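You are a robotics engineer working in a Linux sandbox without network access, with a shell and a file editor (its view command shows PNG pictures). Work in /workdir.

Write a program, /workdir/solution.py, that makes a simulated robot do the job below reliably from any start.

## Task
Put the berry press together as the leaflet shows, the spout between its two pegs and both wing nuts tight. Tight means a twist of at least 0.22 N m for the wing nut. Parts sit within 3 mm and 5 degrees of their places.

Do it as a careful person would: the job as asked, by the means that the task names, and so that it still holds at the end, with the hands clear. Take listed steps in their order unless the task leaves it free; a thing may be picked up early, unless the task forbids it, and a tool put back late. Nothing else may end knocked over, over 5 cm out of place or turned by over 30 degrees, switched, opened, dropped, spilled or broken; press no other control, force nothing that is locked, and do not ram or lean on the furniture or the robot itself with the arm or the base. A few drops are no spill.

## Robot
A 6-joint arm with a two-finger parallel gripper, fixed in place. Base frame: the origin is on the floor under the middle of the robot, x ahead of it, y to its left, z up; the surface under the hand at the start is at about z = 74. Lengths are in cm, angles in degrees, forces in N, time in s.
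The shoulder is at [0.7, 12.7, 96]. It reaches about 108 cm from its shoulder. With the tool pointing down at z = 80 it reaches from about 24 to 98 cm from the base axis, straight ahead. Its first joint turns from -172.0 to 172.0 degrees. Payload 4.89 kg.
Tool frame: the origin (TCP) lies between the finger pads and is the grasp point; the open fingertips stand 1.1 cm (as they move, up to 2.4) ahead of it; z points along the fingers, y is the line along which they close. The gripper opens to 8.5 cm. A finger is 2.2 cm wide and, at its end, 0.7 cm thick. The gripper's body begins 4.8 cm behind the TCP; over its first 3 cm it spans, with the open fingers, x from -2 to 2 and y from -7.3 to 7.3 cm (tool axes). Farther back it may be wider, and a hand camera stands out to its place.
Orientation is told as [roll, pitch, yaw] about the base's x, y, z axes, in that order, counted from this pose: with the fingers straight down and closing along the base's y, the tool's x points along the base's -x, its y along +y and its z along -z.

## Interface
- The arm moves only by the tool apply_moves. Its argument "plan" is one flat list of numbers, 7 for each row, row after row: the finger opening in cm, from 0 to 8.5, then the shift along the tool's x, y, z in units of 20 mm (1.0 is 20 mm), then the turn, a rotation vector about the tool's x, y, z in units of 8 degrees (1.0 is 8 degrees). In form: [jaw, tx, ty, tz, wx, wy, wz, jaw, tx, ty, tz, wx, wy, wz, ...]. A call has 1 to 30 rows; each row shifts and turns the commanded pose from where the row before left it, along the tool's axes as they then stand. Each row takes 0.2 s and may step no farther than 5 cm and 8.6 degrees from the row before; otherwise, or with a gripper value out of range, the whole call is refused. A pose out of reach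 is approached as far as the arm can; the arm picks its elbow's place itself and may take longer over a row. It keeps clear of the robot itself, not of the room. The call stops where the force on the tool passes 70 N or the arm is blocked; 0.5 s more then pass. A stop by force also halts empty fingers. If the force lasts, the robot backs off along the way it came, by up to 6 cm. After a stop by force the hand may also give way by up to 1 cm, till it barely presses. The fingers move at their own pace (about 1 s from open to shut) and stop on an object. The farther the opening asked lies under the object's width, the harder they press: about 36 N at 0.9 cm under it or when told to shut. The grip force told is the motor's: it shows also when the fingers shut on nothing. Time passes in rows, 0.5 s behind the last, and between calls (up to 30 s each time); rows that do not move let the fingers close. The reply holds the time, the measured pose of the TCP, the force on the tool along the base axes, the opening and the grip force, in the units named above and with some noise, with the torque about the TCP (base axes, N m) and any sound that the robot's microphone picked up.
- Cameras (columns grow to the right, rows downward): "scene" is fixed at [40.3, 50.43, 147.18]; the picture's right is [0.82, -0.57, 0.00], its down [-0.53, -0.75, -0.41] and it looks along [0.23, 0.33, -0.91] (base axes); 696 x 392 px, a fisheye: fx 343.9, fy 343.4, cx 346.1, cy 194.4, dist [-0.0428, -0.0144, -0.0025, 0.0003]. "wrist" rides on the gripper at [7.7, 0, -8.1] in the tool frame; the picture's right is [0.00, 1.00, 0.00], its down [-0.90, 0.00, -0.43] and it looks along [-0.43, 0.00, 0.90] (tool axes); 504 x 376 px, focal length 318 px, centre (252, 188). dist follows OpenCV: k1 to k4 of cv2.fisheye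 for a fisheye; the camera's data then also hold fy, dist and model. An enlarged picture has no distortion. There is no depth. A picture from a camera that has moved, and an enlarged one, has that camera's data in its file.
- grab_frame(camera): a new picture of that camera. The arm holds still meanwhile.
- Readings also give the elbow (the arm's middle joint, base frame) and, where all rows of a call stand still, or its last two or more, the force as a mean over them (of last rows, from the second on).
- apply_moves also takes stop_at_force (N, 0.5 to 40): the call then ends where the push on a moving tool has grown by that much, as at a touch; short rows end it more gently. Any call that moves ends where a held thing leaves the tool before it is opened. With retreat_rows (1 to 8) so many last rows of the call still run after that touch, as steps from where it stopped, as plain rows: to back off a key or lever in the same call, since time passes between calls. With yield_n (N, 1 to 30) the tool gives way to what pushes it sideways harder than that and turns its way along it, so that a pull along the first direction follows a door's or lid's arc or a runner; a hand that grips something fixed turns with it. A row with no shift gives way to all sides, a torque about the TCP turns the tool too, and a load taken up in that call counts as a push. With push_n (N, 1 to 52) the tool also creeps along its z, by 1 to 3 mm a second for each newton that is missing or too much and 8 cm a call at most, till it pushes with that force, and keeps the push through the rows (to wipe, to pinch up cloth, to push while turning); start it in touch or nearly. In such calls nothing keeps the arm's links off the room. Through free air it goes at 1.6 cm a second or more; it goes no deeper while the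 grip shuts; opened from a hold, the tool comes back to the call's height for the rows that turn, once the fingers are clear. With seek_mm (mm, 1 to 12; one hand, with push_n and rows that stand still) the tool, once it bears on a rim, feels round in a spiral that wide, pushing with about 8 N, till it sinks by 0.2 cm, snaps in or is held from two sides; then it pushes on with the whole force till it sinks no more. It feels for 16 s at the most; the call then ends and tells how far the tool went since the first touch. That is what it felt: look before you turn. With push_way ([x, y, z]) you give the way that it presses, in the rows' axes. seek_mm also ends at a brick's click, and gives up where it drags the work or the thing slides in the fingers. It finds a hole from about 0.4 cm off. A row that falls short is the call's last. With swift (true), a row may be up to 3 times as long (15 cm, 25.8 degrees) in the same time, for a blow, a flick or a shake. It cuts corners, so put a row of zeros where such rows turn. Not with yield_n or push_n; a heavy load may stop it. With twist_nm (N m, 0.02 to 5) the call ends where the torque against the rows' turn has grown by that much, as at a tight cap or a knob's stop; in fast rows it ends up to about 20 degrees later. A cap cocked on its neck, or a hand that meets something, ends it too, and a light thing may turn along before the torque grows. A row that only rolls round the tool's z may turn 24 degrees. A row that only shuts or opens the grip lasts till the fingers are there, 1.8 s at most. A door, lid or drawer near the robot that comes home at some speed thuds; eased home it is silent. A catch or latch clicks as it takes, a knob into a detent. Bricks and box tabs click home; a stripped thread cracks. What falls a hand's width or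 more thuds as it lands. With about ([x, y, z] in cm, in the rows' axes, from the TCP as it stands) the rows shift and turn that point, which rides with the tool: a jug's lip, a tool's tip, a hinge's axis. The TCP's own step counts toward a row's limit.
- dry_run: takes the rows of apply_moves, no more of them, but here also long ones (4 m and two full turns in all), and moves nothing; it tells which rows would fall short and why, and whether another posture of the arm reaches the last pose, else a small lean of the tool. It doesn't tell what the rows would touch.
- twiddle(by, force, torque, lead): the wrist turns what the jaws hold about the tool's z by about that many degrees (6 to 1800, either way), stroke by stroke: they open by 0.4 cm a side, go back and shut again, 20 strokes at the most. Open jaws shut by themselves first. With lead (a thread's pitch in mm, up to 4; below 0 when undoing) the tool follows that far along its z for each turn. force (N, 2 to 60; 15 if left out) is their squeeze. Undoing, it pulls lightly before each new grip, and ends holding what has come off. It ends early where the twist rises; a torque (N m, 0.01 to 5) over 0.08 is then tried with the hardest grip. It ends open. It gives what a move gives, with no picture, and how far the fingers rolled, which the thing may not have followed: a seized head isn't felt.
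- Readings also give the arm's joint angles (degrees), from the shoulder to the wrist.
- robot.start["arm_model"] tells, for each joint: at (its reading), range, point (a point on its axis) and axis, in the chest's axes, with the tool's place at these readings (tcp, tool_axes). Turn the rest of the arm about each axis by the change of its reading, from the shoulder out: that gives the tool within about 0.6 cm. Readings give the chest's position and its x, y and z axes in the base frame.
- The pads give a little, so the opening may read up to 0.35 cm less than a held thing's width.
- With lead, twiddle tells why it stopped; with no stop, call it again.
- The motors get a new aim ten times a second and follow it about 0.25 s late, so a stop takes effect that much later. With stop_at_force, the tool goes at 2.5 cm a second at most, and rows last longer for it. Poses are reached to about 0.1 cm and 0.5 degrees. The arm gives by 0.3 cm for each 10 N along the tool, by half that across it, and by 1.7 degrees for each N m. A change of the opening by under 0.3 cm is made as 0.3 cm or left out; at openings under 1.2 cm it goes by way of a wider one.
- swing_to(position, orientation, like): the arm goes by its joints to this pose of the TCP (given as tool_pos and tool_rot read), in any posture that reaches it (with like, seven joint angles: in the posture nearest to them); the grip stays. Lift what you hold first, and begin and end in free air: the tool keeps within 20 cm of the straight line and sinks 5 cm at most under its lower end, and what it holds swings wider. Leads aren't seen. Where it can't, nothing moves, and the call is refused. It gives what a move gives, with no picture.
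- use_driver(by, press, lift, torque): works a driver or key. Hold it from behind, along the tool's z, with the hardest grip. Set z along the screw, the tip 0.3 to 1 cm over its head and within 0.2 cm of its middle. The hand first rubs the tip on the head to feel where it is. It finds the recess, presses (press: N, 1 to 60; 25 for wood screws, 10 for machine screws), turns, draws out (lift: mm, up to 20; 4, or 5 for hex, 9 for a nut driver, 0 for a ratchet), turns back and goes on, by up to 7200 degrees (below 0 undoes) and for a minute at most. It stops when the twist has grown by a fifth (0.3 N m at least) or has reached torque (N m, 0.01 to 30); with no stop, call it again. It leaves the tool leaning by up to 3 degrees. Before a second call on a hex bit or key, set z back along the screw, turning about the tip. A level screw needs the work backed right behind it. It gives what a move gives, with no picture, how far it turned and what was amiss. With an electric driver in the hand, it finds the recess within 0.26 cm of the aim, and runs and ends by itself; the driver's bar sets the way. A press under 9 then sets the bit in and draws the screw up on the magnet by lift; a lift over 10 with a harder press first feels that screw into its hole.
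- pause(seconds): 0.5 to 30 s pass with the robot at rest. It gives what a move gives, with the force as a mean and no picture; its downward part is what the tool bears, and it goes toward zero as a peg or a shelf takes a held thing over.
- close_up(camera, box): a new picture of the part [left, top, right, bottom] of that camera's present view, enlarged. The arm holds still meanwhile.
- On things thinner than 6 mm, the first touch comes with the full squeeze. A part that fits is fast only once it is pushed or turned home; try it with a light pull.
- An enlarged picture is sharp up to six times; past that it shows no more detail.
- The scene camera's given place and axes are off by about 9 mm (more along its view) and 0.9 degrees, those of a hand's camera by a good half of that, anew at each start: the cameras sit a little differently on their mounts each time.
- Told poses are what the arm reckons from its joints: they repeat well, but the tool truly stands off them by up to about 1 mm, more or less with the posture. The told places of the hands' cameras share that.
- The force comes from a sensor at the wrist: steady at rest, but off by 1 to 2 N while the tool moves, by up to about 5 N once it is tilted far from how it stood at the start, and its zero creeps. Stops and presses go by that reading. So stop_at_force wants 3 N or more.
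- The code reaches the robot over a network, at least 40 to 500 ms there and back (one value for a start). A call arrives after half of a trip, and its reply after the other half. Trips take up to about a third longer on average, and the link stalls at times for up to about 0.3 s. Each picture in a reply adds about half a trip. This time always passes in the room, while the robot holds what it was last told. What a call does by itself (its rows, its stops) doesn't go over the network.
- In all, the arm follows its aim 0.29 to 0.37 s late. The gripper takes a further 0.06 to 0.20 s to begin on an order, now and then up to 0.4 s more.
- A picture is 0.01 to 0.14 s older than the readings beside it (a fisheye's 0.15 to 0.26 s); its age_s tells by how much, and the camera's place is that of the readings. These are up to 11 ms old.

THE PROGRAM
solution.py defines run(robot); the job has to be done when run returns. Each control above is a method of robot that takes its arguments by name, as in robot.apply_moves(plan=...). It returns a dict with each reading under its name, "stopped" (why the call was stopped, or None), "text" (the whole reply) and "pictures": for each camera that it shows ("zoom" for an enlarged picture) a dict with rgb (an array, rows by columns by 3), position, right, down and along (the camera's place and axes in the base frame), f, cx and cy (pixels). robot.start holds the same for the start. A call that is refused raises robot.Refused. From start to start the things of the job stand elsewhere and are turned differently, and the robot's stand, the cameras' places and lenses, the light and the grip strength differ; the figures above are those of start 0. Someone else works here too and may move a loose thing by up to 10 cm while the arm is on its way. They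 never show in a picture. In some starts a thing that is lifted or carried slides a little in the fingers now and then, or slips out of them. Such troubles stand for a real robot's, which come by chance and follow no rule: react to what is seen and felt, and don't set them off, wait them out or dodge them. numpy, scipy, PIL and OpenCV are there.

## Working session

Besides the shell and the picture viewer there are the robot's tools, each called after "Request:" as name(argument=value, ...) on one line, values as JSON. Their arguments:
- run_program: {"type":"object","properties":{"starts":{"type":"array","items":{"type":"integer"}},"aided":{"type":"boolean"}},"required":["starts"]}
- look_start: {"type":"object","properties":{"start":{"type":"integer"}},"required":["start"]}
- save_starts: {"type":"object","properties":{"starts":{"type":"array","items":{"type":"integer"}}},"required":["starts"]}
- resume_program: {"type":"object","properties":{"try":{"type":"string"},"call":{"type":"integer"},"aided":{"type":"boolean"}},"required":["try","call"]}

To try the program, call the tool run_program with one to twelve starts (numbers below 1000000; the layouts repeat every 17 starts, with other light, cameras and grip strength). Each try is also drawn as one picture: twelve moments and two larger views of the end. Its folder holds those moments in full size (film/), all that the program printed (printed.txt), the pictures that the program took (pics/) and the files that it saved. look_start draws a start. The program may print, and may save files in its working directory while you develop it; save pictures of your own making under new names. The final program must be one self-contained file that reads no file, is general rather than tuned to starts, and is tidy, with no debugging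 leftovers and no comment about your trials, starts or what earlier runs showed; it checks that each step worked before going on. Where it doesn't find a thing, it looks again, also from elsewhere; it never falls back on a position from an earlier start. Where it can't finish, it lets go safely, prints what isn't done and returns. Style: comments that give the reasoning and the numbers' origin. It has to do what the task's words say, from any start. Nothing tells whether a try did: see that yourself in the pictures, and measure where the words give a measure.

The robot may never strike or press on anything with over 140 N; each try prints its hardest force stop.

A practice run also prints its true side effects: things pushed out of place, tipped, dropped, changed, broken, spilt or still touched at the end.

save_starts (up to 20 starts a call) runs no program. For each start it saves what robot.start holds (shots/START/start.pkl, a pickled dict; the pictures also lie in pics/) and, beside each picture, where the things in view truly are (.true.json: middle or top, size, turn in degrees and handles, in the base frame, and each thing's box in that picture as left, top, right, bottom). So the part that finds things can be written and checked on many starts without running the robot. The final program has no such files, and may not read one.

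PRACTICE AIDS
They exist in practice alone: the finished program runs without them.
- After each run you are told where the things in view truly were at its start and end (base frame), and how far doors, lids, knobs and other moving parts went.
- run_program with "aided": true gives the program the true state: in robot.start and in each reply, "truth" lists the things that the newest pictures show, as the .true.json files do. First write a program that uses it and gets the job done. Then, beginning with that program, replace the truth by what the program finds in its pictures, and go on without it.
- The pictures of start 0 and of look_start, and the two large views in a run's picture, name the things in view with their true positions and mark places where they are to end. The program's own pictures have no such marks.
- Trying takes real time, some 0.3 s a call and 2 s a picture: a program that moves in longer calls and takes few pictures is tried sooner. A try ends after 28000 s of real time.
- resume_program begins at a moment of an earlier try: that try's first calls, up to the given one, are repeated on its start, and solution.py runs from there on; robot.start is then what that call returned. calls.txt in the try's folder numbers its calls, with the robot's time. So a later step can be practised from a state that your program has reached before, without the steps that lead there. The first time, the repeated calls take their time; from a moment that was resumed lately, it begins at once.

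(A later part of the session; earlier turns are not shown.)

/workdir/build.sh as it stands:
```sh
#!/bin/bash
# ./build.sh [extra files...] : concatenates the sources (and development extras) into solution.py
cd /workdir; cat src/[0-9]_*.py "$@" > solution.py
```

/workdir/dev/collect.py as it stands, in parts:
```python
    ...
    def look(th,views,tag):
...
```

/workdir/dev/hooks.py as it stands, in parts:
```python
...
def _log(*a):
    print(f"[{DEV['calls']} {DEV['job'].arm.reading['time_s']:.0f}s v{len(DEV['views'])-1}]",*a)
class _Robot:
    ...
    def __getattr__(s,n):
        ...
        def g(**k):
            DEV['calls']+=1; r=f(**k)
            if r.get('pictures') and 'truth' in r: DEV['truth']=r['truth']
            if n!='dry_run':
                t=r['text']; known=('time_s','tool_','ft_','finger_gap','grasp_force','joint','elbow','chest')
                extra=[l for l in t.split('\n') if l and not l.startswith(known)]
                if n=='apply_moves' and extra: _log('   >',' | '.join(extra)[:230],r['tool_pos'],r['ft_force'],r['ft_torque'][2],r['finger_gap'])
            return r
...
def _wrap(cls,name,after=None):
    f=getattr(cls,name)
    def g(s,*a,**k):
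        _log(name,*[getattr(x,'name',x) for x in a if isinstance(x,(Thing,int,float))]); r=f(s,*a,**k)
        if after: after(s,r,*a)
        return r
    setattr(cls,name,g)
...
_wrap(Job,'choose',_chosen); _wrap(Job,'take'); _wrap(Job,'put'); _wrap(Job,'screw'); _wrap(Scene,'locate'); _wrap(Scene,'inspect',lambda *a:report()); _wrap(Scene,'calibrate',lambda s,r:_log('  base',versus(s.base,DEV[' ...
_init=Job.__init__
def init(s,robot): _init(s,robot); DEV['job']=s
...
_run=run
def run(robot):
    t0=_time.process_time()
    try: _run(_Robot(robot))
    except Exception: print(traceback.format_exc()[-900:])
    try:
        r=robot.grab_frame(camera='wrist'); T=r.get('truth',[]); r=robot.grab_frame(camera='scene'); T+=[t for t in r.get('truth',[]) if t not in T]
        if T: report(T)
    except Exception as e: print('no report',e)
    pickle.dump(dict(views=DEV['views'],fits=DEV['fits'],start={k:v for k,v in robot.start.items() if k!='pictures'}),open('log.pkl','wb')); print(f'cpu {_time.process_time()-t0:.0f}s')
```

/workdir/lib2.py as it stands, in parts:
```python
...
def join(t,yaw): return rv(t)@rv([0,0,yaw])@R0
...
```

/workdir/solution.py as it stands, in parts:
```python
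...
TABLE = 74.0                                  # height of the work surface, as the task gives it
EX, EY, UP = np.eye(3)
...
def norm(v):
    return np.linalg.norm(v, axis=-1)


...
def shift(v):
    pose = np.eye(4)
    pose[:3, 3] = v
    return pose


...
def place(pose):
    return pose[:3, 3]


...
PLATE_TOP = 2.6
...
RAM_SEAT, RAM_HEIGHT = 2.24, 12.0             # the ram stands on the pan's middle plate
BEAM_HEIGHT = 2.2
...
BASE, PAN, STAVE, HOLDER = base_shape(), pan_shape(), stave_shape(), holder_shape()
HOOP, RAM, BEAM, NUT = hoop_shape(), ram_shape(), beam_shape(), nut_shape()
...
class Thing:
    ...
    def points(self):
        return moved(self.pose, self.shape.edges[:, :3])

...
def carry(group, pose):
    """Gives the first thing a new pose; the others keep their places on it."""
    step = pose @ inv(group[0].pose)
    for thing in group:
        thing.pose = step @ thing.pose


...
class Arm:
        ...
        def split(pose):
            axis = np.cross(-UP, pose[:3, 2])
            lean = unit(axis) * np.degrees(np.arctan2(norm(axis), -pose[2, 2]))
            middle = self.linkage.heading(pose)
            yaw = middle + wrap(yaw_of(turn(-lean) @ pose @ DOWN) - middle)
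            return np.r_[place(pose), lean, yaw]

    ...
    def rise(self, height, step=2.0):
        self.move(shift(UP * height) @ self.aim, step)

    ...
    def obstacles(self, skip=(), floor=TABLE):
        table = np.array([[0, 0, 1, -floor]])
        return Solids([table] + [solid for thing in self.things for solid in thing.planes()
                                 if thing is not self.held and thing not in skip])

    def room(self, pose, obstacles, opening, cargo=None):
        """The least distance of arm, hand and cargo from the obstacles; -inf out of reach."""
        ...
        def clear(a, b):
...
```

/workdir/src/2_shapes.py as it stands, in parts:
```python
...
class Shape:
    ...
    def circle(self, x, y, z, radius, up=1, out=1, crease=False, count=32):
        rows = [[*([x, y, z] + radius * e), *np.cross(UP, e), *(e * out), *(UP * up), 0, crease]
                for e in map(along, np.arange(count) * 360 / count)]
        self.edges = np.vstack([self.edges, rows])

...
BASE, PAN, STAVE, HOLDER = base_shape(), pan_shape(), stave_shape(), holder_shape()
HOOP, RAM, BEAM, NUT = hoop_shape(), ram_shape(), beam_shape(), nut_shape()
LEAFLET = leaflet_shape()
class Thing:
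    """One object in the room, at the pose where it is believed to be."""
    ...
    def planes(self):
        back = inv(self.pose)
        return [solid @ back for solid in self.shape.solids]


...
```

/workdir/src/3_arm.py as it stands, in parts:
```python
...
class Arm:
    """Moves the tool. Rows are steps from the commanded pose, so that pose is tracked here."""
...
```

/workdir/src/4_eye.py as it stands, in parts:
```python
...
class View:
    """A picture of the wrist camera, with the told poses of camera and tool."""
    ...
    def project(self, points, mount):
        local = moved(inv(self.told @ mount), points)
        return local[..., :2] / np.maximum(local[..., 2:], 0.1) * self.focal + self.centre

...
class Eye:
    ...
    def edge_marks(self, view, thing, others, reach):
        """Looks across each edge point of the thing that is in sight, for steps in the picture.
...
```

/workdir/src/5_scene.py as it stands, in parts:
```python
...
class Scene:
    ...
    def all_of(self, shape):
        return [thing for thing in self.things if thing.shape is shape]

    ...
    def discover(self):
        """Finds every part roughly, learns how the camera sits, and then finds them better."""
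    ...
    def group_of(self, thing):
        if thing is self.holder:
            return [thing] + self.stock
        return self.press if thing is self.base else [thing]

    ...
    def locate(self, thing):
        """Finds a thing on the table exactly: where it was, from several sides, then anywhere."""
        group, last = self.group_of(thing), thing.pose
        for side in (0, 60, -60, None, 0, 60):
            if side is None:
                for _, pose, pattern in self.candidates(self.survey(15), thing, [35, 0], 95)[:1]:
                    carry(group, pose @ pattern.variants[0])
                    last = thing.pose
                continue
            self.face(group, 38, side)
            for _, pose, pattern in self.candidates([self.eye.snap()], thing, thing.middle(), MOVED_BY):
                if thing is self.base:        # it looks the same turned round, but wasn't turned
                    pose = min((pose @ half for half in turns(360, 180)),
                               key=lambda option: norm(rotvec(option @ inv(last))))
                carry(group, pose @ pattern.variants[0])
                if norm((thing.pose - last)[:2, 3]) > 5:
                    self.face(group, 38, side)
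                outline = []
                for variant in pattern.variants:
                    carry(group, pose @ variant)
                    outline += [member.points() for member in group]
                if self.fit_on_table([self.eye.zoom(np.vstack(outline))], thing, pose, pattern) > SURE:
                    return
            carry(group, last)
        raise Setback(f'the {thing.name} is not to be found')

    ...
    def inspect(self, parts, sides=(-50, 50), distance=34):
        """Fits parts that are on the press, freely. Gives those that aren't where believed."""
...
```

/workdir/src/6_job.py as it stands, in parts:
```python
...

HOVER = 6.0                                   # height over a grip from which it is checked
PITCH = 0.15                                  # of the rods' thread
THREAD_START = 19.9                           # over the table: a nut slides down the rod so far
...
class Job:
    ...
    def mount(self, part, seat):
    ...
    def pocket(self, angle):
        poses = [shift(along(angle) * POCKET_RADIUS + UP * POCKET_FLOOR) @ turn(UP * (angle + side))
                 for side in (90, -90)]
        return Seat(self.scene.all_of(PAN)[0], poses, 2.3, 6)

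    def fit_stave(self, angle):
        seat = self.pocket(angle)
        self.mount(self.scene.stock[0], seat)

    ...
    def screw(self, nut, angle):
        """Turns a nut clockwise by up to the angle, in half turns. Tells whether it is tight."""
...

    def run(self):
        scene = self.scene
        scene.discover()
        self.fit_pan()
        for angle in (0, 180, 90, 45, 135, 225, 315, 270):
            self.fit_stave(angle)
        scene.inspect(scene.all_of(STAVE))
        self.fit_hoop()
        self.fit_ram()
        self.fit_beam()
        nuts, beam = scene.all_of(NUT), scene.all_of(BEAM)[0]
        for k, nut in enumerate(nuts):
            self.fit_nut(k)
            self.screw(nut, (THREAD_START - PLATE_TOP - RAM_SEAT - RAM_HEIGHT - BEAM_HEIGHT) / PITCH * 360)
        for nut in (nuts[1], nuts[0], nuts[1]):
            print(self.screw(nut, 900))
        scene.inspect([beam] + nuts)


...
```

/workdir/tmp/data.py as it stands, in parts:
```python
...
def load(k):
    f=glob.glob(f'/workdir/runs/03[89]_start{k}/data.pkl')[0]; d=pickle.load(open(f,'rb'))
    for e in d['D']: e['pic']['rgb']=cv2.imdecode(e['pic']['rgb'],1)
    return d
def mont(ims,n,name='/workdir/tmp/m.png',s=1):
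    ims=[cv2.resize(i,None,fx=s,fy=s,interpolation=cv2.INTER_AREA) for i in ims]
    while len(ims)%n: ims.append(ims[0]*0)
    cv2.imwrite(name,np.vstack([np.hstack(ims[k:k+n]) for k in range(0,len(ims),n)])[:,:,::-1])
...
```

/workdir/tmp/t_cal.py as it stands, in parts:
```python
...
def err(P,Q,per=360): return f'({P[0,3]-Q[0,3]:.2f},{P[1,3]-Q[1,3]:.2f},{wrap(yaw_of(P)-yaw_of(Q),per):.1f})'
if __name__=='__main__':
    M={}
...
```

Request:
run_program(starts=[0], aided=true)

```text
start 0: the program ran to its end; ended at 123 s after 72 calls; force stops 0; side effects: none; picture: runs/041_start0/film.png
truly, at the start (base frame, cm): juice pan middle [73.4, 20.1, 75.4], turned -43.0 degrees; press stave middle [22.8, 50.7, 80.3], turned 36.0 degrees; press stave middle [25.8, 46.7, 80.3], turned 36.0 degrees; press stave middle [28.8, 42.7, 80.3], turned 36.0 degrees; press stave middle [31.8, 38.6, 80.3], turned 36.0 degrees; press stave middle [28.3, 54.7, 80.3], turned 36.0 degrees; press stave middle [31.3, 50.7, 80.3], turned 36.0 degrees; press stave middle [34.2, 46.7, 80.3], turned 36.0 degrees; press stave middle [37.2, 42.7, 80.3], turned 36.0 degrees; basket hoop middle [52.4, 67.5, 75.1], turned -126.0 degrees; press ram middle [42.1, 84.0, 80.0], turned 45.0 degrees; press beam middle [92.5, 17.3, 75.1], turned 43.0 degrees; wing nut middle [64.5, -2.7, 75.2], turned 135.0 degrees; wing nut middle [90.7, 5.1, 75.2], turned 18.0 degrees; berry press base middle [58.7, 39.6, 84.8], turned -45.0 degrees; stave holder middle [30.0, 46.7, 75.4], turned -54.0 degrees
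truly, at the end (base frame, cm): juice pan middle [73.4, 20.1, 75.4], turned -43.0 degrees; press stave middle [22.8, 50.7, 80.3], turned 36.0 degrees; press stave middle [25.8, 46.7, 80.3], turned 36.0 degrees; press stave middle [28.8, 42.7, 80.3], turned 36.0 degrees; press stave middle [31.8, 38.6, 80.3], turned 36.0 degrees; press stave middle [28.3, 54.7, 80.3], turned 36.0 degrees; press stave middle [31.3, 50.7, 80.3], turned 36.0 degrees; press stave middle [34.2, 46.7, 80.3], turned 36.0 degrees; press stave middle [37.2, 42.7, 80.3], turned 36.0 degrees; basket hoop middle [52.4, 67.5, 75.1], turned -126.0 degrees; press ram middle [42.1, 84.0, 80.0], turned 45.0 degrees; press beam middle [92.5, 17.3, 75.1], turned 43.0 degrees; wing nut middle [64.5, -2.7, 75.2], turned 135.0 degrees; wing nut middle [90.7, 5.1, 75.2], turned 18.0 degrees; berry press base middle [58.7, 39.6, 84.8], turned -45.0 degrees; leaflet middle [84.8, 52.8, 87.3], turned -40.0 degrees
.7] -0.01 8.53
[38 52s v11] calibrate
[56 89s v17]   base err(0.01,0.00,0.00 w-0.0 t0.0/0) [0.18 0.58 0.52] [ 0.15 -0.24  0.16]
[56 89s v17]   fit0 pan 0.72 by [ 0.36 -0.01  0.  ] [  0.    0.  -42.6] err(0.04,0.02,0.02 w0.4 t0.0/0)
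[56 89s v17]   fit1 stave holder+ 0.85 by [0.03 0.26 0.  ] [0.  0.  2.4] 
[56 89s v17]   fit2 hoop 0.90 by [0.43 0.15 0.  ] [0.  0.  9.3] err(0.08,0.10,0.05 w0.3 t0.0/0)
[56 89s v17]   fit3 ram 0.79 by [0.16 0.06 0.  ] [0. 0. 0.] err(0.06,0.06,0.00 w0.0 t0.0/0)
[56 89s v17]   fit4 beam 0.93 by [-0.09 -0.26  0.  ] [0.  0.  0.7] err(0.07,-0.01,0.00 w-0.3 t0.0/0)
[56 89s v17]   fit5 wing nut 0.72 by [0.58 0.01 0.  ] [  0.   0. 175.] err(0.03,0.01,0.02 w1.0 t0.0/0)
[56 89s v17]   fit6 wing nut 0.76 by [0.27 0.24 0.  ] [  0.    0.  157.5] err(0.02,-0.01,0.02 w-1.5 t0.0/0)
[56 89s v17]   fit7 leaflet 0.84 by [0.15 0.61 0.  ] [ 0.   0.  -3.8] 
[56 89s v17] locate pan
[61 104s v19]   fit8 pan 0.89 by [0.09 0.06 0.  ] [  0.    0.  -27.8] err(0.02,0.01,0.02 w0.2 t0.0/0)
[61 104s v19] choose pan
[61 104s v19]   grip w2.04 cost 0.0 at [69.7 16.1 78.1] roll 45 seat 0
[61 104s v19] take pan
[64 111s v19]    > mean force: [0.05, 0.56, 0.05] [69.73, 15.99, 84.1] [-0.1, 0.6, 0.3] 0.02 2.56
[65 112s v20]   fit9 pan 0.89 by [0.04 0.05 0.  ] [0. 0. 0.] err(0.06,0.06,0.02 w0.2 t0.0/0)
[69 118s v20]    > mean force: [0.09, 0.12, 0.49] [69.71, 16.09, 78.12] [-0.3, 0.3, 0.4] 0.07 2.04
[70 120s v20]    > stopped in row 6: the held thing left the tool; the commanded pose is now the measured one [69.71, 16.13, 81.74] [0.0, -0.4, -0.5] 0.01 0.0
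~~~~^^^^^^^^^^^^^^^^^
  File "solution.py", line 1450, in g
    _log(name,*[getattr(x,'name',x) for x in a if isinstance(x,(Thing,int,float))]); r=f(s,*a,**k)
                                                                                       ~^^^^^^^^^^
  File "solution.py", line 1232, in take
    arm.rise(4.0, 1.2)
    ~~~~~~~~^^^^^^^^^^
  File "solution.py", line 501, in rise
    self.move(shift(UP * height) @ self.aim, step)
    ~~~~~~~~~^^^^^^^^^^^^^^^^^^^^^^^^^^^^^^^^^^^^^
  File "solution.py", line 498, in move
    self.follow(self.line(self.aim, goal, step, 7.8, ease=True))
    ~~~~~~~~~~~^^^^^^^^^^^^^^^^^^^^^^^^^^^^^^^^^^^^^^^^^^^^^^^^^
  File "solution.py", line 489, in follow
    self.note(reading)
    ~~~~~~~~~^^^^^^^^^
  File "solution.py", line 456, in note
    raise Setback(f'the {name} slipped out of the fingers')
<run_path>.Setback: the pan slipped out of the fingers

[70 122s v20] TRUE 
cpu 14s
```

```bash
cd /workdir
grep -n "def grip" -A8 lib2.py; awk '/^def run/{f=1} f' runs/008_start0/solution.py | cut -c1-220 | head -30; head -14 runs/008_start0/printed.txt | cut -c1-200; ls runs/041_start0/film; tail -5 runs/041_start0/calls.txt
```

```text
79:def grip(a,j): a.go(a.cp,jaw=j)
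80-def truth(a,name,snap,near=None):
81-    r=a.snap(snap)
82-    for t in r['truth']:
83-        if t['name']==name and (near is None or np.linalg.norm(np.array(t['centre'][:2])-near[:2])<2.5): print('   ',t['name'],t['centre'],t['yaw'],t['tilt'],t.get('foot_top_z'))
84-def over(a,p,R,z,jaw=None):
85-    a.go([*a.cp[:2],z]); a.go([*p[:2],z],R,jaw=jaw); fine(a,p,R)
86-B=np.array([58.717,39.611,0]);Bw=-44.93
87-def st(a,r=None):
def run(robot):
    a=Arm(robot)
    P=np.array([74.66,21.414,0]);Pw=-42.73
    phi=-90
    over(a,P+dirv(Pw+phi)*7.3+Z*80,down(Pw+phi+90),104,2.5); say(a,'above pan')
    touch(a,2.6,6); say(a,'down'); a.snap('p1')
    a.go(a.cp+Z*.1-dirv(Pw+phi)*.06); grip(a,0); say(a,'grip'); z0=a.cp[2]
    a.go(a.cp+Z*3,step=.5,hold=3); say(a,'lift'); truth(a,'juice pan','p2')
    a.go([*a.cp[:2],102],step=2,hold=3); say(a,'lift'); truth(a,'juice pan','p3')
    if a.last['finger_gap']<1: return
    over(a,B+dirv(Bw+phi)*7.24+Z*(z0+5.5),down(Bw+phi+90),102); say(a,'above base');truth(a,'juice pan','p4')
    touch(a,4,8); say(a,'down');truth(a,'juice pan','p5')
    grip(a,2.4); say(a,'open')
    a.go(a.cp+Z*3,step=1); a.go([*a.cp[:2],100]);truth(a,'juice pan','p6')
    S=np.array([30.02,46.7,0]);Sw=-53.5
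    for n,(i,j,k,yaw) in enumerate([(3,1,0,0),(3,-1,180,180),(2,1,90,0),(2,-1,45,-45),(1,1,135,-135),(1,-1,-45,45),(0,1,-135,135),(0,-1,-90,0)]):
        s=S+dirv(Sw)*(i-1.5)*5+dirv(Sw+90)*j*3.4
        edge=k%180==0
        over(a,s+Z*89,down(Sw+(0 if edge else 90)),108,4.8 if edge else 2.6)
        touch(a,3.2,6,.5); grip(a,0); say(a,'stave')
        a.go(a.cp+Z*3,step=1)
        over(a,B+dirv(Bw+k)*5.7+Z*91.5,down(Bw+yaw),108); a.snap(f's{n}c')
        touch(a,4,6); say(a,'down')
        grip(a,4.6 if edge else 1.8); a.go(a.cp+Z*4,step=1);truth(a,'press stave',f's{n}e',a.cp)
    H=np.array([52.485,67.548,0]);Hw=-125.52
    over(a,H+dirv(Hw)*6+Z*80,down(Hw+90),108,2.6); touch(a,2.6,6); grip(a,0); say(a,'hoop')
    a.go(a.cp+Z*3,step=1,hold=3); say(a,'lift'); truth(a,'basket hoop','h0')
    over(a,B+dirv(Bw-90)*6+Z*92.5,down(Bw),102); truth(a,'basket hoop','h1')
    touch(a,4,6); say(a,'down'); truth(a,'basket hoop','h2')
    grip(a,2.2); a.go(a.cp+Z*4,step=1); a.go([*a.cp[:2],104]); truth(a,'basket hoop','h3')
above pan: t10.3 p[69.67, 16.03, 80.01] r[0.4, -0.1, -42.8] F[0.2, -0.1, -0.1] M[0.01, 0.03, 0.02] gap2.56 g0.0  
down: t13.1 p[69.65, 16.04, 78.0] r[0.4, 0.0, -42.8] F[0.1, 0.0, 1.8] M[-0.04, -0.02, 0.01] gap2.56 g0.0 stopped in row 9: the force on the tool chang 
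grip: t16.2 p[69.66, 16.06, 78.1] r[0.3, 0.4, -42.8] F[0.7, 0.6, 0.3] M[-0.14, 0.08, -0.03] gap2.04 g35.9  
lift: t18.9 p[69.69, 16.05, 81.05] r[0.3, 0.1, -42.7] F[0.6, 0.0, -4.9] M[-0.25, 0.3, 0.01] gap2.04 g35.7  
    juice pan [73.4, 20.0, 78.3] -43.0 0 [76.9, 79.8]
lift: t23.2 p[69.75, 16.07, 102.0] r[0.3, 0.1, -42.7] F[0.5, -0.1, -4.9] M[-0.21, 0.27, -0.01] gap2.04 g36.2  
    juice pan [73.5, 20.0, 99.3] -43.0 0 [97.8, 100.7]
above base: t30.5 p[53.62, 34.47, 83.58] r[0.0, -0.1, -44.9] F[0.0, -0.4, -4.5] M[-0.19, 0.2, 0.02] gap2.04 g35.4  
    juice pan [57.5, 38.3, 80.8] -45.0 1 [79.2, 82.4]
down: t34.3 p[53.57, 34.5, 80.7] r[0.4, 0.1, -45.2] F[0.1, 0.2, -2.5] M[-0.21, 0.2, 0.02] gap2.04 g35.6 stopped in row 13: the force on the tool chan 
    juice pan [57.4, 38.3, 78.0] -45.0 0 [76.6, 79.4]
open: t36.1 p[53.58, 34.51, 80.72] r[-0.1, 0.0, -45.2] F[0.1, -0.5, 0.2] M[0.07, 0.02, 0.02] gap2.39 g0.0  
    juice pan [57.4, 38.3, 78.0] -45.0 0 [76.6, 79.4]
stave: t51.7 p[37.26, 42.76, 85.85] r[0.1, -0.2, -53.6] F[-0.5, -0.4, 2.6] M[0.03, -0.03, 0.02] gap3.79 g35.1  
00_0s.png
01_15s.png
02_23s.png
03_35s.png
04_48s.png
05_58s.png
06_72s.png
07_79s.png
08_96s.png
09_111s.png
10_118s.png
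11_123s.png
68 118.1 s apply_moves
69 119.7 s apply_moves
70 121.7 s apply_moves
71 122.0 s grab_frame
72 122.4 s grab_frame
```

View /workdir/runs/041_start0/film.png

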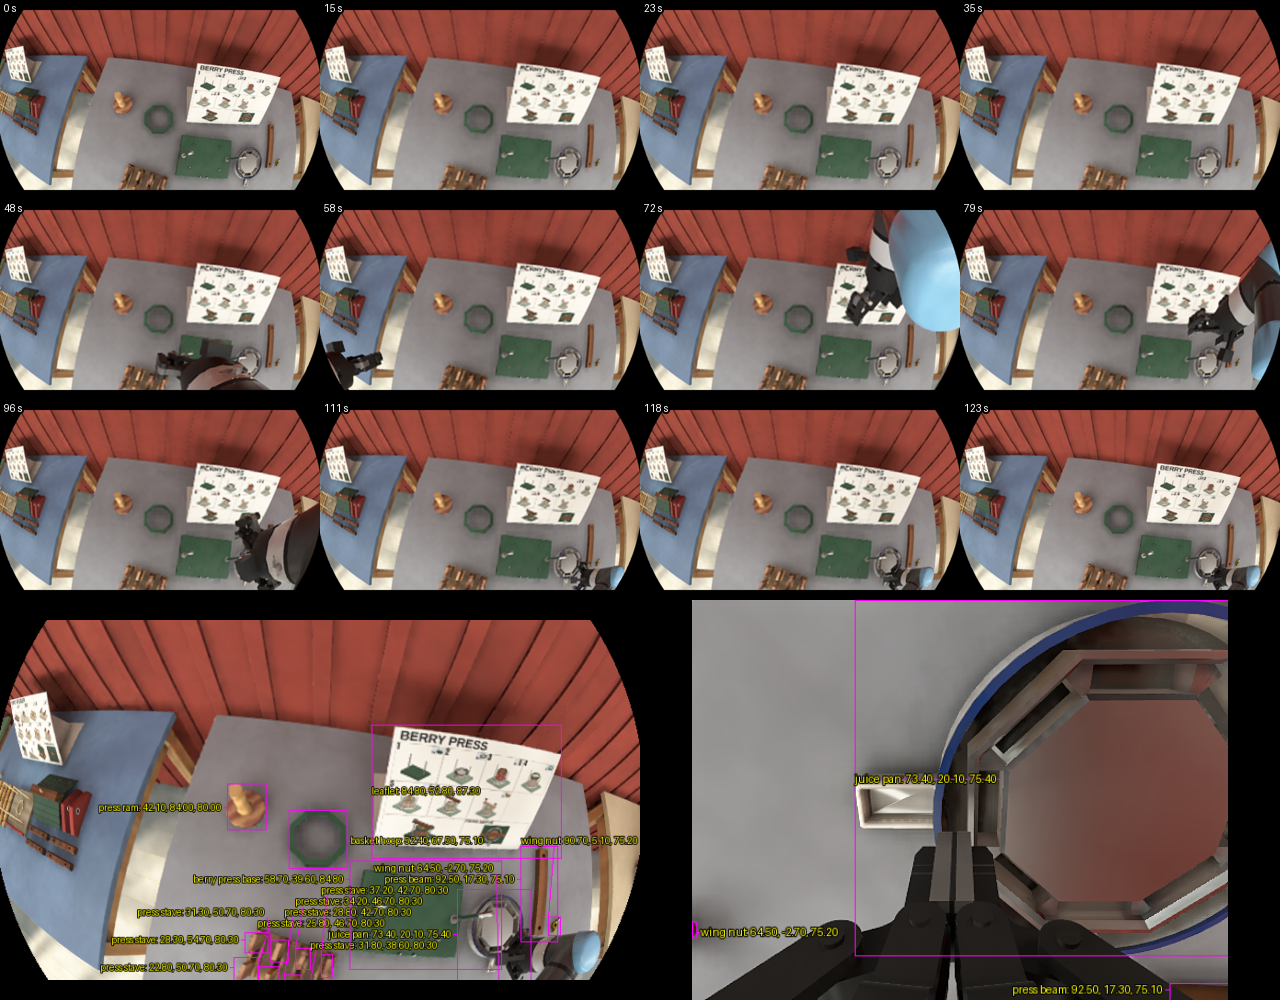

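```bash
cd /workdir; python3 - <<'E'
s=open('src/6_job.py').read()
a=s.index('    def run(self):')
s=s[:a]+'''    def recover(self):
        """After a setback: empties the hand, takes it up, and trusts no earlier look."""
        arm = self.arm
        self.seen.clear()
        if arm.held is not None:
            raise RuntimeError('park')
        if arm.room(arm.aim, arm.obstacles(), arm.jaw) < 3:
            arm.rise(3.0, 1.5)

    def persist(self, step, *arguments):
        for attempt in range(ATTEMPTS):
            try:
                if attempt:
                    self.recover()
                return step(*arguments)
            except Setback as setback:
                print(f'Setback: {setback}.')
                trouble = setback
        raise trouble

    def fit_nuts(self):
        scene = self.scene
        nuts, beam = scene.all_of(NUT), scene.all_of(BEAM)[0]
        for k, nut in enumerate(nuts):
            self.persist(self.fit_nut, k)
            self.screw(nut, (THREAD_START - PLATE_TOP - RAM_SEAT - RAM_HEIGHT - BEAM_HEIGHT) / PITCH * 360)
        for nut in (nuts[1], nuts[0], nuts[1]):
            print(self.screw(nut, 900))
        scene.inspect([beam] + nuts)

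    def run(self):
        scene = self.scene
        scene.discover()
        self.persist(self.fit_pan)
        for angle in (0, 180, 90, 45, 135, 225, 315, 270):
            self.persist(self.fit_stave, angle)
        scene.inspect(scene.all_of(STAVE))
        self.persist(self.fit_hoop)
        self.persist(self.fit_ram)
        self.persist(self.fit_beam)
        self.fit_nuts()


def run(robot):
    Job(robot).run()
'''
s=s.replace('''HOVER = 6.0 ''','''ATTEMPTS = 4
HOVER = 6.0 ''')
s=s.replace('''        seat = self.pocket(angle)
        self.mount(self.scene.stock[0], seat)''','''        scene = self.scene
        strays = [s for s in scene.all_of(STAVE) if s not in scene.stock + scene.press]
        self.mount((strays + scene.stock)[0], self.pocket(angle))''')
open('src/6_job.py','w').write(s)
s=open('src/5_scene.py').read()
s=s.replace('''        group, last = self.group_of(thing), thing.pose
''','''        group = self.group_of(thing)
        carry(group, shift(UP * (TABLE - thing.points()[:, 2].min())) @ thing.pose if len(group) == 1 and thing is not self.base else thing.pose)
        last = thing.pose
''')
open('src/5_scene.py','w').write(s)
s=open('dev/hooks.py').read()
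s=s.replace("if l and not l.startswith(known)]","if l and not l.startswith(known+('mean force',))]")
s=s.replace("_init=Job.__init__","""def _lost(s,*a):
    r=s.arm.robot.grab_frame(camera='scene')['truth']+s.arm.robot.grab_frame(camera='wrist')['truth']
    _log('AROUND',sorted({(t['name'].split()[-1],*t['centre'],t['yaw'],t['tilt']) for t in r if t['tilt']>3 or norm((place(s.arm.pose)-t['centre'])[:2])<9 and t['name']!='berry press base'}))
_wrap(Job,'recover',_lost)
_wrap(Job,'aim_at',lambda s,*a:_log('  load',s.arm.reading['ft_force'],s.arm.reading['grasp_force'],s.arm.gap))
_init=Job.__init__""")
s=s.replace("    try: _run(_Robot(robot))\n    except Exception: print(traceback.format_exc()[-900:])","    try: _run(_Robot(robot))\n    except Exception: print('CRASH',traceback.format_exc()[-700:])")
s=s.replace("; print(f'cpu","; print('\\n'*3+'.'*2500); print(f'cpu") if 0 else s
open('dev/hooks.py','w').write(s)
E
./build.sh dev/hooks.py; python3 -c "exec(open('solution.py').read())"
```

```text
(no output)
```

Request:
run_program(starts=[0,1], aided=true)

```text
start 0: the program ran to its end; ended at 506 s after 285 calls; force stops 0; side effects: bp stave0 is still touched; picture: runs/042_start0/film.png
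truly, at the start (base frame, cm): juice pan middle [73.4, 20.1, 75.4], turned -43.0 degrees; press stave middle [22.8, 50.7, 80.3], turned 36.0 degrees; press stave middle [25.8, 46.7, 80.3], turned 36.0 degrees; press stave middle [28.8, 42.7, 80.3], turned 36.0 degrees; press stave middle [31.8, 38.6, 80.3], turned 36.0 degrees; press stave middle [28.3, 54.7, 80.3], turned 36.0 degrees; press stave middle [31.3, 50.7, 80.3], turned 36.0 degrees; press stave middle [34.2, 46.7, 80.3], turned 36.0 degrees; press stave middle [37.2, 42.7, 80.3], turned 36.0 degrees; basket hoop middle [52.4, 67.5, 75.1], turned -126.0 degrees; press ram middle [42.1, 84.0, 80.0], turned 45.0 degrees; press beam middle [92.5, 17.3, 75.1], turned 43.0 degrees; wing nut middle [64.5, -2.7, 75.2], turned 135.0 degrees; wing nut middle [90.7, 5.1, 75.2], turned 18.0 degrees; berry press base middle [58.7, 39.6, 84.8], turned -45.0 degrees; stave holder middle [30.0, 46.7, 75.4], turned -54.0 degrees
truly, at the end (base frame, cm): juice pan middle [57.4, 38.4, 78.0], turned -45.0 degrees; press stave middle [54.6, 35.6, 85.4], turned 134.0 degrees; press stave middle [53.0, 39.6, 82.5], turned 90.0 degrees; press stave middle [64.5, 39.7, 82.5], turned -90.0 degrees; press stave middle [54.7, 43.7, 82.5], turned 45.0 degrees; press stave middle [58.7, 34.0, 82.5], turned 0.0 degrees; press stave middle [58.7, 45.4, 82.5], turned 180.0 degrees; press stave middle [62.8, 43.7, 82.5], turned -45.0 degrees; press stave middle [62.7, 35.5, 82.5], turned -136.0 degrees; basket hoop middle [52.4, 67.5, 75.1], turned -126.0 degrees; press ram middle [42.1, 84.0, 80.0], turned 45.0 degrees; press beam middle [92.5, 17.3, 75.1], turned 43.0 degrees; wing nut middle [64.5, -2.7, 75.2], turned 135.0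 degrees; wing nut middle [90.7, 5.1, 75.2], turned 18.0 degrees; berry press base middle [58.7, 39.6, 84.8], turned -45.0 degrees; stave holder middle [30.0, 46.7, 75.4], turned -54.0 degrees
se+ 0.90 by [ 0.   -0.04  0.02] [ 0.   0.  -0.2] err(0.03,0.01,0.03 w-0.3 t0.0/0)
[259 476s v41]   load [-0.1, -0.9, -0.7] 35.7 0.99
[264 481s v41]    > stopped in row 5: the force on the tool changed by as much as was asked; the commanded pose now lies on the row's line, as far along as the tool got [54.61, 35.55, 90.3] [-0.4, -0.6, 0.5] 0.02 0.99
the stave stopped 2.2 cm short; trying again
[265 484s v41] aim_at 0
[268 486s v42]   fit39 stave 0.73 by [0.04 0.   0.01] [-0.1 -0.3  0. ] err(0.07,-0.13,0.93 w-0.5 t0.3/1)
[268 486s v42]   fit40 base+ 0.92 by [ 0.01 -0.   -0.01] [ 0.  0. -0.] err(0.04,0.00,0.02 w-0.3 t0.0/0)
[268 486s v42]   load [-0.2, -0.7, -1.0] 35.6 0.99
[273 492s v42]    > stopped in row 5: the force on the tool changed by as much as was asked; the commanded pose now lies on the row's line, as far along as the tool got [54.57, 35.7, 90.31] [0.5, -0.3, 1.2] 0.02 0.99
the stave stopped 2.2 cm short; trying again
[274 495s v42] aim_at 0
[277 497s v43]   fit41 stave 0.75 by [-0.05  0.01  0.01] [-0.  0.  0.] err(0.05,-0.13,0.87 w-0.5 t0.3/1)
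[277 497s v43]   fit42 base+ 0.88 by [-0.01 -0.01 -0.  ] [0.  0.  0.1] err(0.03,-0.00,0.01 w-0.2 t0.0/0)
[277 497s v43]   load [0.1, 0.0, -0.6] 35.9 0.99
[282 502s v43]    > stopped in row 5: the force on the tool changed by as much as was asked; the commanded pose now lies on the row's line, as far along as the tool got [54.62, 35.56, 90.3] [0.4, -0.3, 0.9] 0.02 0.99
the stave stopped 2.2 cm short; trying again
Setback: the stave does not go in.
[283 506s v43] recover
CRASH tion.py", line 1496, in run
    try: _run(_Robot(robot))
         ~~~~^^^^^^^^^^^^^^^
  File "solution.py", line 1420, in run
    Job(robot).run()
    ~~~~~~~~~~~~~~^^
  File "solution.py", line 1411, in run
    self.persist(self.fit_stave, angle)
    ~~~~~~~~~~~~^^^^^^^^^^^^^^^^^^^^^^^
  File "solution.py", line 1389, in persist
    self.recover()
    ~~~~~~~~~~~~^^
  File "solution.py", line 1478, in g
    _log(name,*[getattr(x,'name',x) for x in a if isinstance(x,(Thing,int,float))]); r=f(s,*a,**k)
                                                                                       ~^^^^^^^^^^
  File "solution.py", line 1381, in recover
    raise RuntimeError('park')
RuntimeError: park

[283 506s v43] TRUE pan(-0.09,0.01,-0.03 w0 t0) s0(0.00,-0.07,-0.0 t0) s135(0.10,0.05,-0.0 t0) s180(0.05,-0.03,-0.0 t0) s225(0.03,0.01,-0.0 t0) s270(0.05,-0.08,2.9 t1) s315(-0.10,-0.02,-0.0 t0) s45(0.07,0.12,-0.0 t0) s90(0.08,0.05,-0.0 t0)
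cpu 21s

start 1: the program ran to its end; ended at 178 s after 131 calls; force stops 0; side effects: none; picture: runs/042_start1/film.png
truly, at the start (base frame, cm): juice pan middle [56.1, -51.0, 75.4], turned -91.0 degrees; press stave middle [54.8, 9.1, 80.3], turned -31.0 degrees; press stave middle [52.3, 4.8, 80.3], turned -31.0 degrees; press stave middle [49.7, 0.5, 80.3], turned -31.0 degrees; press stave middle [47.2, -3.8, 80.3], turned -31.0 degrees; press stave middle [60.7, 5.7, 80.3], turned -31.0 degrees; press stave middle [58.1, 1.4, 80.3], turned -31.0 degrees; press stave middle [55.6, -2.9, 80.3], turned -31.0 degrees; press stave middle [53.0, -7.2, 80.3], turned -31.0 degrees; basket hoop middle [82.9, -2.0, 75.1], turned -20.0 degrees; press ram middle [83.8, 15.7, 80.0], turned 17.0 degrees; press beam middle [60.8, -63.8, 75.1], turned 2.0 degrees; wing nut middle [52.1, -75.9, 75.2], turned 32.0 degrees; stave holder middle [53.9, 1.0, 75.4], turned -121.0 degrees
truly, at the end (base frame, cm): juice pan middle [57.0, -51.0, 75.4], turned -84.0 degrees; press stave middle [54.8, 9.1, 80.3], turned -31.0 degrees; press stave middle [52.3, 4.8, 80.3], turned -31.0 degrees; press stave middle [49.7, 0.5, 80.3], turned -31.0 degrees; press stave middle [47.2, -3.8, 80.3], turned -31.0 degrees; press stave middle [60.7, 5.7, 80.3], turned -31.0 degrees; press stave middle [58.1, 1.4, 80.3], turned -31.0 degrees; press stave middle [55.6, -2.9, 80.3], turned -31.0 degrees; press stave middle [53.0, -7.2, 80.3], turned -31.0 degrees; basket hoop middle [82.9, -2.0, 75.1], turned -20.0 degrees; press ram middle [83.8, 15.7, 80.0], turned 17.0 degrees; press beam middle [60.8, -63.8, 75.1], turned 2.0 degrees; wing nut middle [45.3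, -71.6, 75.2], turned -64.0 degrees; wing nut middle [52.1, -75.9, 75.2], turned 32.0 degrees; berry press base middle [59.5, -28.5, 84.8], turned -90.0 degrees
.1] roll 28 seat 0
[82 120s v22] take pan
[86 126s v23]   fit11 pan 0.83 by [0.04 0.03 0.  ] [0.  0.  0.2] err(0.03,0.02,0.02 w0.5 t0.0/0)
[93 136s v23] put 0
[93 136s v23] aim_at 0
[95 136s v23]    > stopped in row 5: the held thing left the tool; the commanded pose is now the measured one [50.8, -51.12, 88.06] [0.4, 0.4, 0.0] -0.02 0.0
Setback: the pan slipped out of the fingers.
[95 138s v23] recover
[97 138s v23] AROUND [('pan', 56.6, -51.0, 75.4, -87.0, 0)]
[97 138s v23] locate pan
[102 143s v25]   fit12 pan 0.80 by [-0.2  0.1  0. ] [  0.    0.  -71.4] err(-0.04,-0.03,0.02 w0.6 t0.0/0)
[102 143s v25] choose pan
[102 143s v25]   grip w2.04 cost 0.0 at [ 51.1 -51.4  78.1] roll 26 seat 0
[102 143s v25] take pan
[106 149s v26]   fit13 pan 0.84 by [0.05 0.07 0.  ] [0.  0.  0.2] err(0.01,0.03,0.02 w0.7 t0.0/0)
[110 156s v26] put 0
[110 156s v26] aim_at 0
[112 156s v26]    > stopped in row 5: the held thing left the tool; the commanded pose is now the measured one [51.07, -51.26, 88.53] [0.2, 0.1, 0.3] -0.01 0.0
Setback: the pan slipped out of the fingers.
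[112 158s v26] recover
[114 158s v26] AROUND [('pan', 56.9, -51.1, 75.4, -86.0, 0)]
[114 158s v26] locate pan
[119 163s v28]   fit14 pan 0.78 by [-0.2   0.05  0.  ] [  0.    0.  -70.4] err(-0.05,-0.01,0.02 w0.6 t0.0/0)
[119 163s v28] choose pan
[119 163s v28]   grip w2.04 cost 0.0 at [ 51.4 -51.6  78.1] roll 26 seat 0
[119 163s v28] take pan
[123 169s v29]   fit15 pan 0.76 by [0.03 0.07 0.  ] [0.  0.  0.1] err(-0.02,0.06,0.02 w0.6 t0.0/0)
[127 176s v29] put 0
[127 176s v29] aim_at 0
[129 176s v29]    > stopped in row 5: the held thing left the tool; the commanded pose is now the measured one [51.39, -51.51, 88.54] [0.2, 0.1, -0.1] 0.01 0.0
Setback: the pan slipped out of the fingers.
CRASH at, index)
    ~~~~~~~~~~~^^^^^^^^^^^^^
  File "solution.py", line 1478, in g
    _log(name,*[getattr(x,'name',x) for x in a if isinstance(x,(Thing,int,float))]); r=f(s,*a,**k)
                                                                                       ~^^^^^^^^^^
  File "solution.py", line 1243, in aim_at
    arm.travel(goal, 3.0)
    ~~~~~~~~~~^^^^^^^^^^^
  File "solution.py", line 620, in travel
    self.follow(path)
    ~~~~~~~~~~~^^^^^^
  File "solution.py", line 489, in follow
    self.note(reading)
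    ~~~~~~~~~^^^^^^^^^
  File "solution.py", line 456, in note
    raise Setback(f'the {name} slipped out of the fingers')
<run_path>.Setback: the pan slipped out of the fingers

[129 178s v29] TRUE 
cpu 21s
```

```bash
cd /workdir; grep -v "fit[0-7] " runs/042_start0/printed.txt | cut -c1-190 | sed 's/; the commanded pose now lies on the row.s line, as far along as the tool got//' | head -75; echo; grep -v "fit[0-7] " runs/042_start1/printed.txt | cut -c1-190 | head -24
```

```text
[38 52s v11] calibrate
[56 89s v17]   base err(0.01,0.01,0.00 w-0.0 t0.0/0) [0.17 0.58 0.53] [ 0.15 -0.22  0.14]
[56 89s v17] locate pan
[61 105s v19]   fit8 pan 0.88 by [-0.12 -0.06  0.  ] [  0.    0.  -27.8] err(0.02,0.01,0.02 w0.2 t0.0/0)
[61 105s v19] choose pan
[61 105s v19]   grip w2.04 cost 0.0 at [69.7 16.1 78.1] roll 45 seat 0
[61 105s v19] take pan
[65 113s v20]   fit9 pan 0.88 by [0.03 0.   0.  ] [0. 0. 0.] err(0.05,0.02,0.02 w0.3 t0.0/0)
[75 129s v20] put 0
[75 129s v20] aim_at 0
[78 136s v21]   fit10 pan 0.81 by [0.02 0.01 0.02] [ 0.4  0.5 -0.2] err(0.06,0.02,0.10 w0.3 t0.7/1)
[78 136s v21]   fit11 base 0.86 by [ 0.02  0.06 -0.  ] [ 0.  0. -0.] err(0.03,0.07,-0.00 w-0.1 t0.0/0)
[78 136s v21]   load [-0.4, -0.2, -4.5] 35.4 2.04
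[83 142s v21]    > stopped in row 8: the force on the tool changed by as much as was asked [53.6, 34.5, 80.74] [-
[85 148s v21] inspect
[92 159s v23]   fit12 base+ 0.85 by [-0.   -0.03  0.01] [ 0.   0.  -0.1] err(0.03,0.04,0.01 w-0.1 t0.0/0)
[92 159s v23]   fit13 pan 0.89 by [ 0.   -0.    0.01] [ 0.2 -0.2 -0.2] err(0.06,0.07,0.03 w-0.3 t0.3/0)
[92 159s v23] TRUE pan(0.01,-0.09,-0.03 w0 t0)
pan: 0.01 cm and 0.3 degrees from its place
[92 159s v23] locate stave holder
[96 164s v25]   fit14 stave holder+ 0.87 by [ 0.02 -0.    0.  ] [ 0.   0.  -1.5] err(0.04,0.02,0.00 w0.5 t0.0/0)
[96 164s v25] choose stave
[96 164s v25]   grip w3.8 cost 0.8 at [37.4 42.5 86. ] roll 85 seat 0
[96 164s v25] take stave
[100 173s v26]   fit15 stave 0.94 by [ 0.03 -0.01  0.  ] [0.  0.  0.2] err(0.06,-0.00,0.00 w0.7 t0.0/0)
[107 185s v26] put 0
[107 185s v26] aim_at 0
[111 196s v27]   fit16 stave 0.95 by [-0.15  0.    0.24] [ 0.2  0.4 -0. ] err(-0.03,0.03,-0.19 w0.6 t0.7/1)
[111 196s v27]   fit17 base+ 0.85 by [-0.04 -0.03  0.02] [ 0.   0.  -0.1] err(-0.00,0.01,0.02 w-0.2 t0.0/0)
[111 196s v27]   load [-0.8, -0.2, 0.9] 35.8 3.79
[118 209s v27] choose stave
[118 209s v27]   grip w3.8 cost 0.8 at [31.9 38.5 86. ] roll 84 seat 0
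[118 209s v27] take stave
[123 220s v28]   fit18 stave 0.94 by [0.02 0.   0.  ] [0.  0.  0.1] err(-0.00,0.07,0.00 w0.6 t0.0/0)
[131 233s v28] put 0
[131 233s v28] aim_at 0
[134 238s v29]   fit19 stave 0.89 by [ 0.11  0.01 -0.03] [-0.2 -0.2  0.1] err(-0.06,-0.04,0.11 w0.4 t0.4/0)
[134 238s v29]   fit20 base+ 0.85 by [ 0.05  0.   -0.02] [0.  0.  0.3] err(0.04,0.01,0.01 w0.1 t0.0/0)
[134 238s v29]   load [0.4, -0.2, -1.4] 36.2 3.79
[139 243s v29]    > stopped in row 11: the force on the tool changed by as much as was asked [54.92, 43.43, 88.23
[141 250s v29] choose stave
[141 250s v29]   grip w1.0 cost 0.0 at [34.3 46.7 85.8] roll 8 seat 0
[141 250s v29] take stave
[145 257s v30]   fit21 stave 0.98 by [-0.01  0.03  0.  ] [ 0.   0.  -0.1] err(0.05,0.06,0.00 w0.4 t0.0/0)
[150 267s v30] put 0
[150 267s v30] aim_at 0
[153 274s v31]   fit22 stave 0.90 by [0.04 0.01 0.01] [0.3 0.2 0. ] err(-0.01,0.04,0.01 w-0.3 t0.3/0)
[153 274s v31]   fit23 base+ 0.84 by [-0.    0.05  0.04] [ 0.   0.  -0.3] err(0.04,0.07,0.05 w-0.2 t0.0/0)
[153 274s v31]   load [-0.3, -0.8, -0.6] 35.8 0.99
[158 279s v31]    > stopped in row 11: the force on the tool changed by as much as was asked [62.8, 43.62, 88.08]
[160 287s v31] choose stave
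[160 287s v31]   grip w1.0 cost 0.0 at [28.8 42.7 85.8] roll 9 seat 0
[160 287s v31] take stave
[164 294s v32]   fit24 stave 0.94 by [-0.06  0.01  0.  ] [ 0.   0.  -0.1] err(-0.06,-0.00,0.00 w0.4 t0.0/0)
[171 306s v32] put 0
[171 306s v32] aim_at 0
[175 318s v33]   fit25 stave 0.90 by [-0.03  0.03 -0.04] [ 0.4 -0.   0.1] err(-0.00,-0.01,0.02 w-0.4 t0.5/0)
[175 318s v33]   fit26 base+ 0.88 by [ 0.03 -0.01  0.01] [0.  0.  0.3] err(0.06,0.06,0.06 w0.1 t0.0/0)
[175 318s v33]   load [0.5, -0.3, 0.1] 35.8 0.99
[180 324s v33]    > stopped in row 11: the force on the tool changed by as much as was asked [64.4, 39.64, 88.03]
[182 331s v33] choose stave
[182 331s v33]   grip w1.0 cost 0.0 at [31.3 50.7 85.8] roll 13 seat 1
[182 331s v33] take stave
[187 342s v34]   fit27 stave 1.00 by [0.   0.01 0.  ] [ 0.   0.  -0.2] err(-0.01,0.06,0.00 w0.3 t0.0/0)
[195 355s v34] put 1
[195 355s v34] aim_at 1
[199 366s v35]   fit28 stave 0.92 by [ 0.09  0.02 -0.01] [-0.   0.1  0.1] err(0.03,0.01,0.01 w-0.4 t0.3/0)
[199 366s v35]   fit29 base+ 0.91 by [-0.03 -0.04 -0.02] [ 0.   0.  -0.3] err(0.04,0.02,0.04 w-0.2 t0.0/0)
[199 366s v35]   load [0.1, 0.0, -0.8] 36.0 0.99
[202 369s v35]    > stopped in row 11: the force on the tool changed by as much as was asked [58.72, 45.34, 88.07
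[204 376s v35] choose stave
[204 376s v35]   grip w1.0 cost 0.0 at [25.8 46.7 85.8] roll 15 seat 0
[204 376s v35] take stave
[209 388s v36]   fit30 stave 0.98 by [-0.02  0.    0.  ] [ 0.  0. -0.] err(-0.00,0.00,0.00 w0.5 t0.0/0)
[217 401s v36] put 0

[38 44s v11] calibrate
[57 82s v17]   base err(-0.04,-0.06,0.00 w0.1 t0.0/0) [-0.55 -0.25  0.47] [-0.52 -0.4  -0.28]
[57 82s v17] locate pan
[62 97s v19]   fit8 pan 0.79 by [-0.13  0.17  0.  ] [  0.    0.  -75.7] err(-0.01,0.01,0.02 w0.3 t0.0/0)
[62 97s v19] choose pan
[62 97s v19]   grip w2.04 cost 0.0 at [ 50.6 -50.9  78.1] roll 30 seat 0
[62 97s v19] take pan
[66 103s v20]   fit9 pan 0.75 by [0.05 0.05 0.  ] [0.  0.  0.1] err(0.04,0.06,0.02 w0.5 t0.0/0)
[73 113s v20] put 0
[73 113s v20] aim_at 0
[75 113s v20]    > stopped in row 5: the held thing left the tool; the commanded pose is now the measured one [50.71, -50.9, 88.51] [0.4, -0.2, 0.1] -0.01 0.0
Setback: the pan slipped out of the fingers.
[75 115s v20] recover
[77 115s v20] AROUND [('pan', 56.3, -51.0, 75.4, -88.0, 0)]
[77 115s v20] locate pan
[82 120s v22]   fit10 pan 0.82 by [-0.01  0.17  0.  ] [  0.    0.  -72.7] err(-0.01,-0.00,0.02 w0.3 t0.0/0)
[82 120s v22] choose pan
[82 120s v22]   grip w2.04 cost 0.0 at [ 50.8 -51.2  78.1] roll 28 seat 0
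[82 120s v22] take pan
[86 126s v23]   fit11 pan 0.83 by [0.04 0.03 0.  ] [0.  0.  0.2] err(0.03,0.02,0.02 w0.5 t0.0/0)
[93 136s v23] put 0
[93 136s v23] aim_at 0
[95 136s v23]    > stopped in row 5: the held thing left the tool; the commanded pose is now the measured one [50.8, -51.12, 88.06] [0.4, 0.4, 0.0] -0.02 0.0
Setback: the pan slipped out of the fingers.
```

```bash
cd /workdir; sed 's/; the commanded pose now lies on the row.s line, as far along as the tool got//' runs/042_start0/printed.txt | grep -A14 "choose stave" | tail -16 | cut -c1-200
cat > tmp/lg.py <<'E'
import sys,time,glob,pickle,cv2,numpy as np
np.set_printoptions(suppress=True,precision=2,linewidth=170)
exec(''.join(open(f).read() for f in sorted(glob.glob('/workdir/src/[0-9]_*.py'))))
KINDS={'juice pan':PAN,'press stave':STAVE,'basket hoop':HOOP,'press ram':RAM,'press beam':BEAM,'wing nut':NUT,'berry press base':BASE,'stave holder':HOLDER,'leaflet':LEAFLET}
def mont(ims,n,name='/workdir/tmp/m.png',s=1):
    ims=[cv2.resize(i,(int(504*s),int(376*s)),interpolation=cv2.INTER_AREA if s<1 else cv2.INTER_CUBIC) for i in ims]
    while len(ims)%n: ims.append(ims[0]*0)
    cv2.imwrite(name,np.vstack([np.hstack(ims[k:k+n]) for k in range(0,len(ims),n)])[:,:,::-1])
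class Log:
    def __init__(s,run):
        s.d=pickle.load(open(glob.glob(f'/workdir/runs/{run}/log.pkl')[0],'rb')); r=type('R',(),{})(); r.start=s.d['start']; s.arm=Arm(r,[]); s.eye=Eye(s.arm)
    def view(s,k):
        e=s.d['views'][k]; v=View(dict(e['pic'],rgb=cv2.imdecode(e['pic']['rgb'],1)),e['tool'],e['gap']); v.truth=e['truth']; return v
    def fit(s,k,after=True):
        f=s.d['fits'][k]; s.eye.things[:]=[Thing(n,KINDS[kd],p) for n,kd,p in f['things']]; s.eye.mount=f['mount']; G=[s.eye.things[i] for i in f['group']]
        if after:
            for g,p in zip(G,f['result']): g.pose=p
        return f,[s.view(i) for i in f['views']],G
    def draw(s,v,ths,sc=1):
        eye=s.eye; im=cv2.resize(np.uint8(v.image),None,fx=sc,fy=sc,interpolation=cv2.INTER_CUBIC)
        for th in ths:
            oth=[q for o in eye.things if o is not th for q in o.planes()]
            P,A,O,C,X=eye.edge_marks(v,th,oth,.12); g=(C*np.exp(-.5*(O/X/1.5)**2)).max(1) if len(P) else []
            for p,q in zip(v.project(P,eye.mount),g): cv2.circle(im,tuple(int(((t+.5)*sc-.5)*16) for t in p),20,(0,255,255) if q>.5 else (255,0,0),-1,cv2.LINE_AA,4)
        return im
if __name__=='__main__':
    # lg.py run ncols scale f12 v30 ...
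    L=Log(sys.argv[1]); I=[]; sc=float(sys.argv[3])
    for a in sys.argv[4:]:
        if a[0]=='v': I.append(np.uint8(L.view(int(a[1:])).image))
        else: f,V,G=L.fit(int(a[1:])); I+=[L.draw(v,G,max(sc,1)) for v in V]
    mont(I,int(sys.argv[2]),s=sc)
E
python3 tmp/lg.py 042_start0 3 1.3 f10 f16 f19 f22 f37 f39
```

```text
[242 443s v39]    > stopped in row 11: the force on the tool changed by as much as was asked [58.72, 33.87, 88.06] [0.6, -0.3, 0.8] 0.04 0.99
[244 450s v39] choose stave
[244 450s v39]   grip w1.0 cost 0.0 at [22.8 50.7 85.8] roll 21 seat 0
[244 450s v39] take stave
[248 456s v40]   fit36 stave 0.99 by [-0.02  0.02  0.  ] [ 0.   0.  -0.1] err(0.03,0.04,0.00 w0.4 t0.0/0)
[256 469s v40] put 0
[256 469s v40] aim_at 0
[259 476s v41]   fit37 stave 0.72 by [ 0.06 -0.01  0.01] [-0.1  0.4 -0. ] err(0.09,-0.10,0.87 w0.5 t0.5/1)
[259 476s v41]   fit38 base+ 0.90 by [ 0.   -0.04  0.02] [ 0.   0.  -0.2] err(0.03,0.01,0.03 w-0.3 t0.0/0)
[259 476s v41]   load [-0.1, -0.9, -0.7] 35.7 0.99
[264 481s v41]    > stopped in row 5: the force on the tool changed by as much as was asked [54.61, 35.55, 90.3] [-0.4, -0.6, 0.5] 0.02 0.99
the stave stopped 2.2 cm short; trying again
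[265 484s v41] aim_at 0
[268 486s v42]   fit39 stave 0.73 by [0.04 0.   0.01] [-0.1 -0.3  0. ] err(0.07,-0.13,0.93 w-0.5 t0.3/1)
[268 486s v42]   fit40 base+ 0.92 by [ 0.01 -0.   -0.01] [ 0.  0. -0.] err(0.04,0.00,0.02 w-0.3 t0.0/0)
[268 486s v42]   load [-0.2, -0.7, -1.0] 35.6 0.99
```

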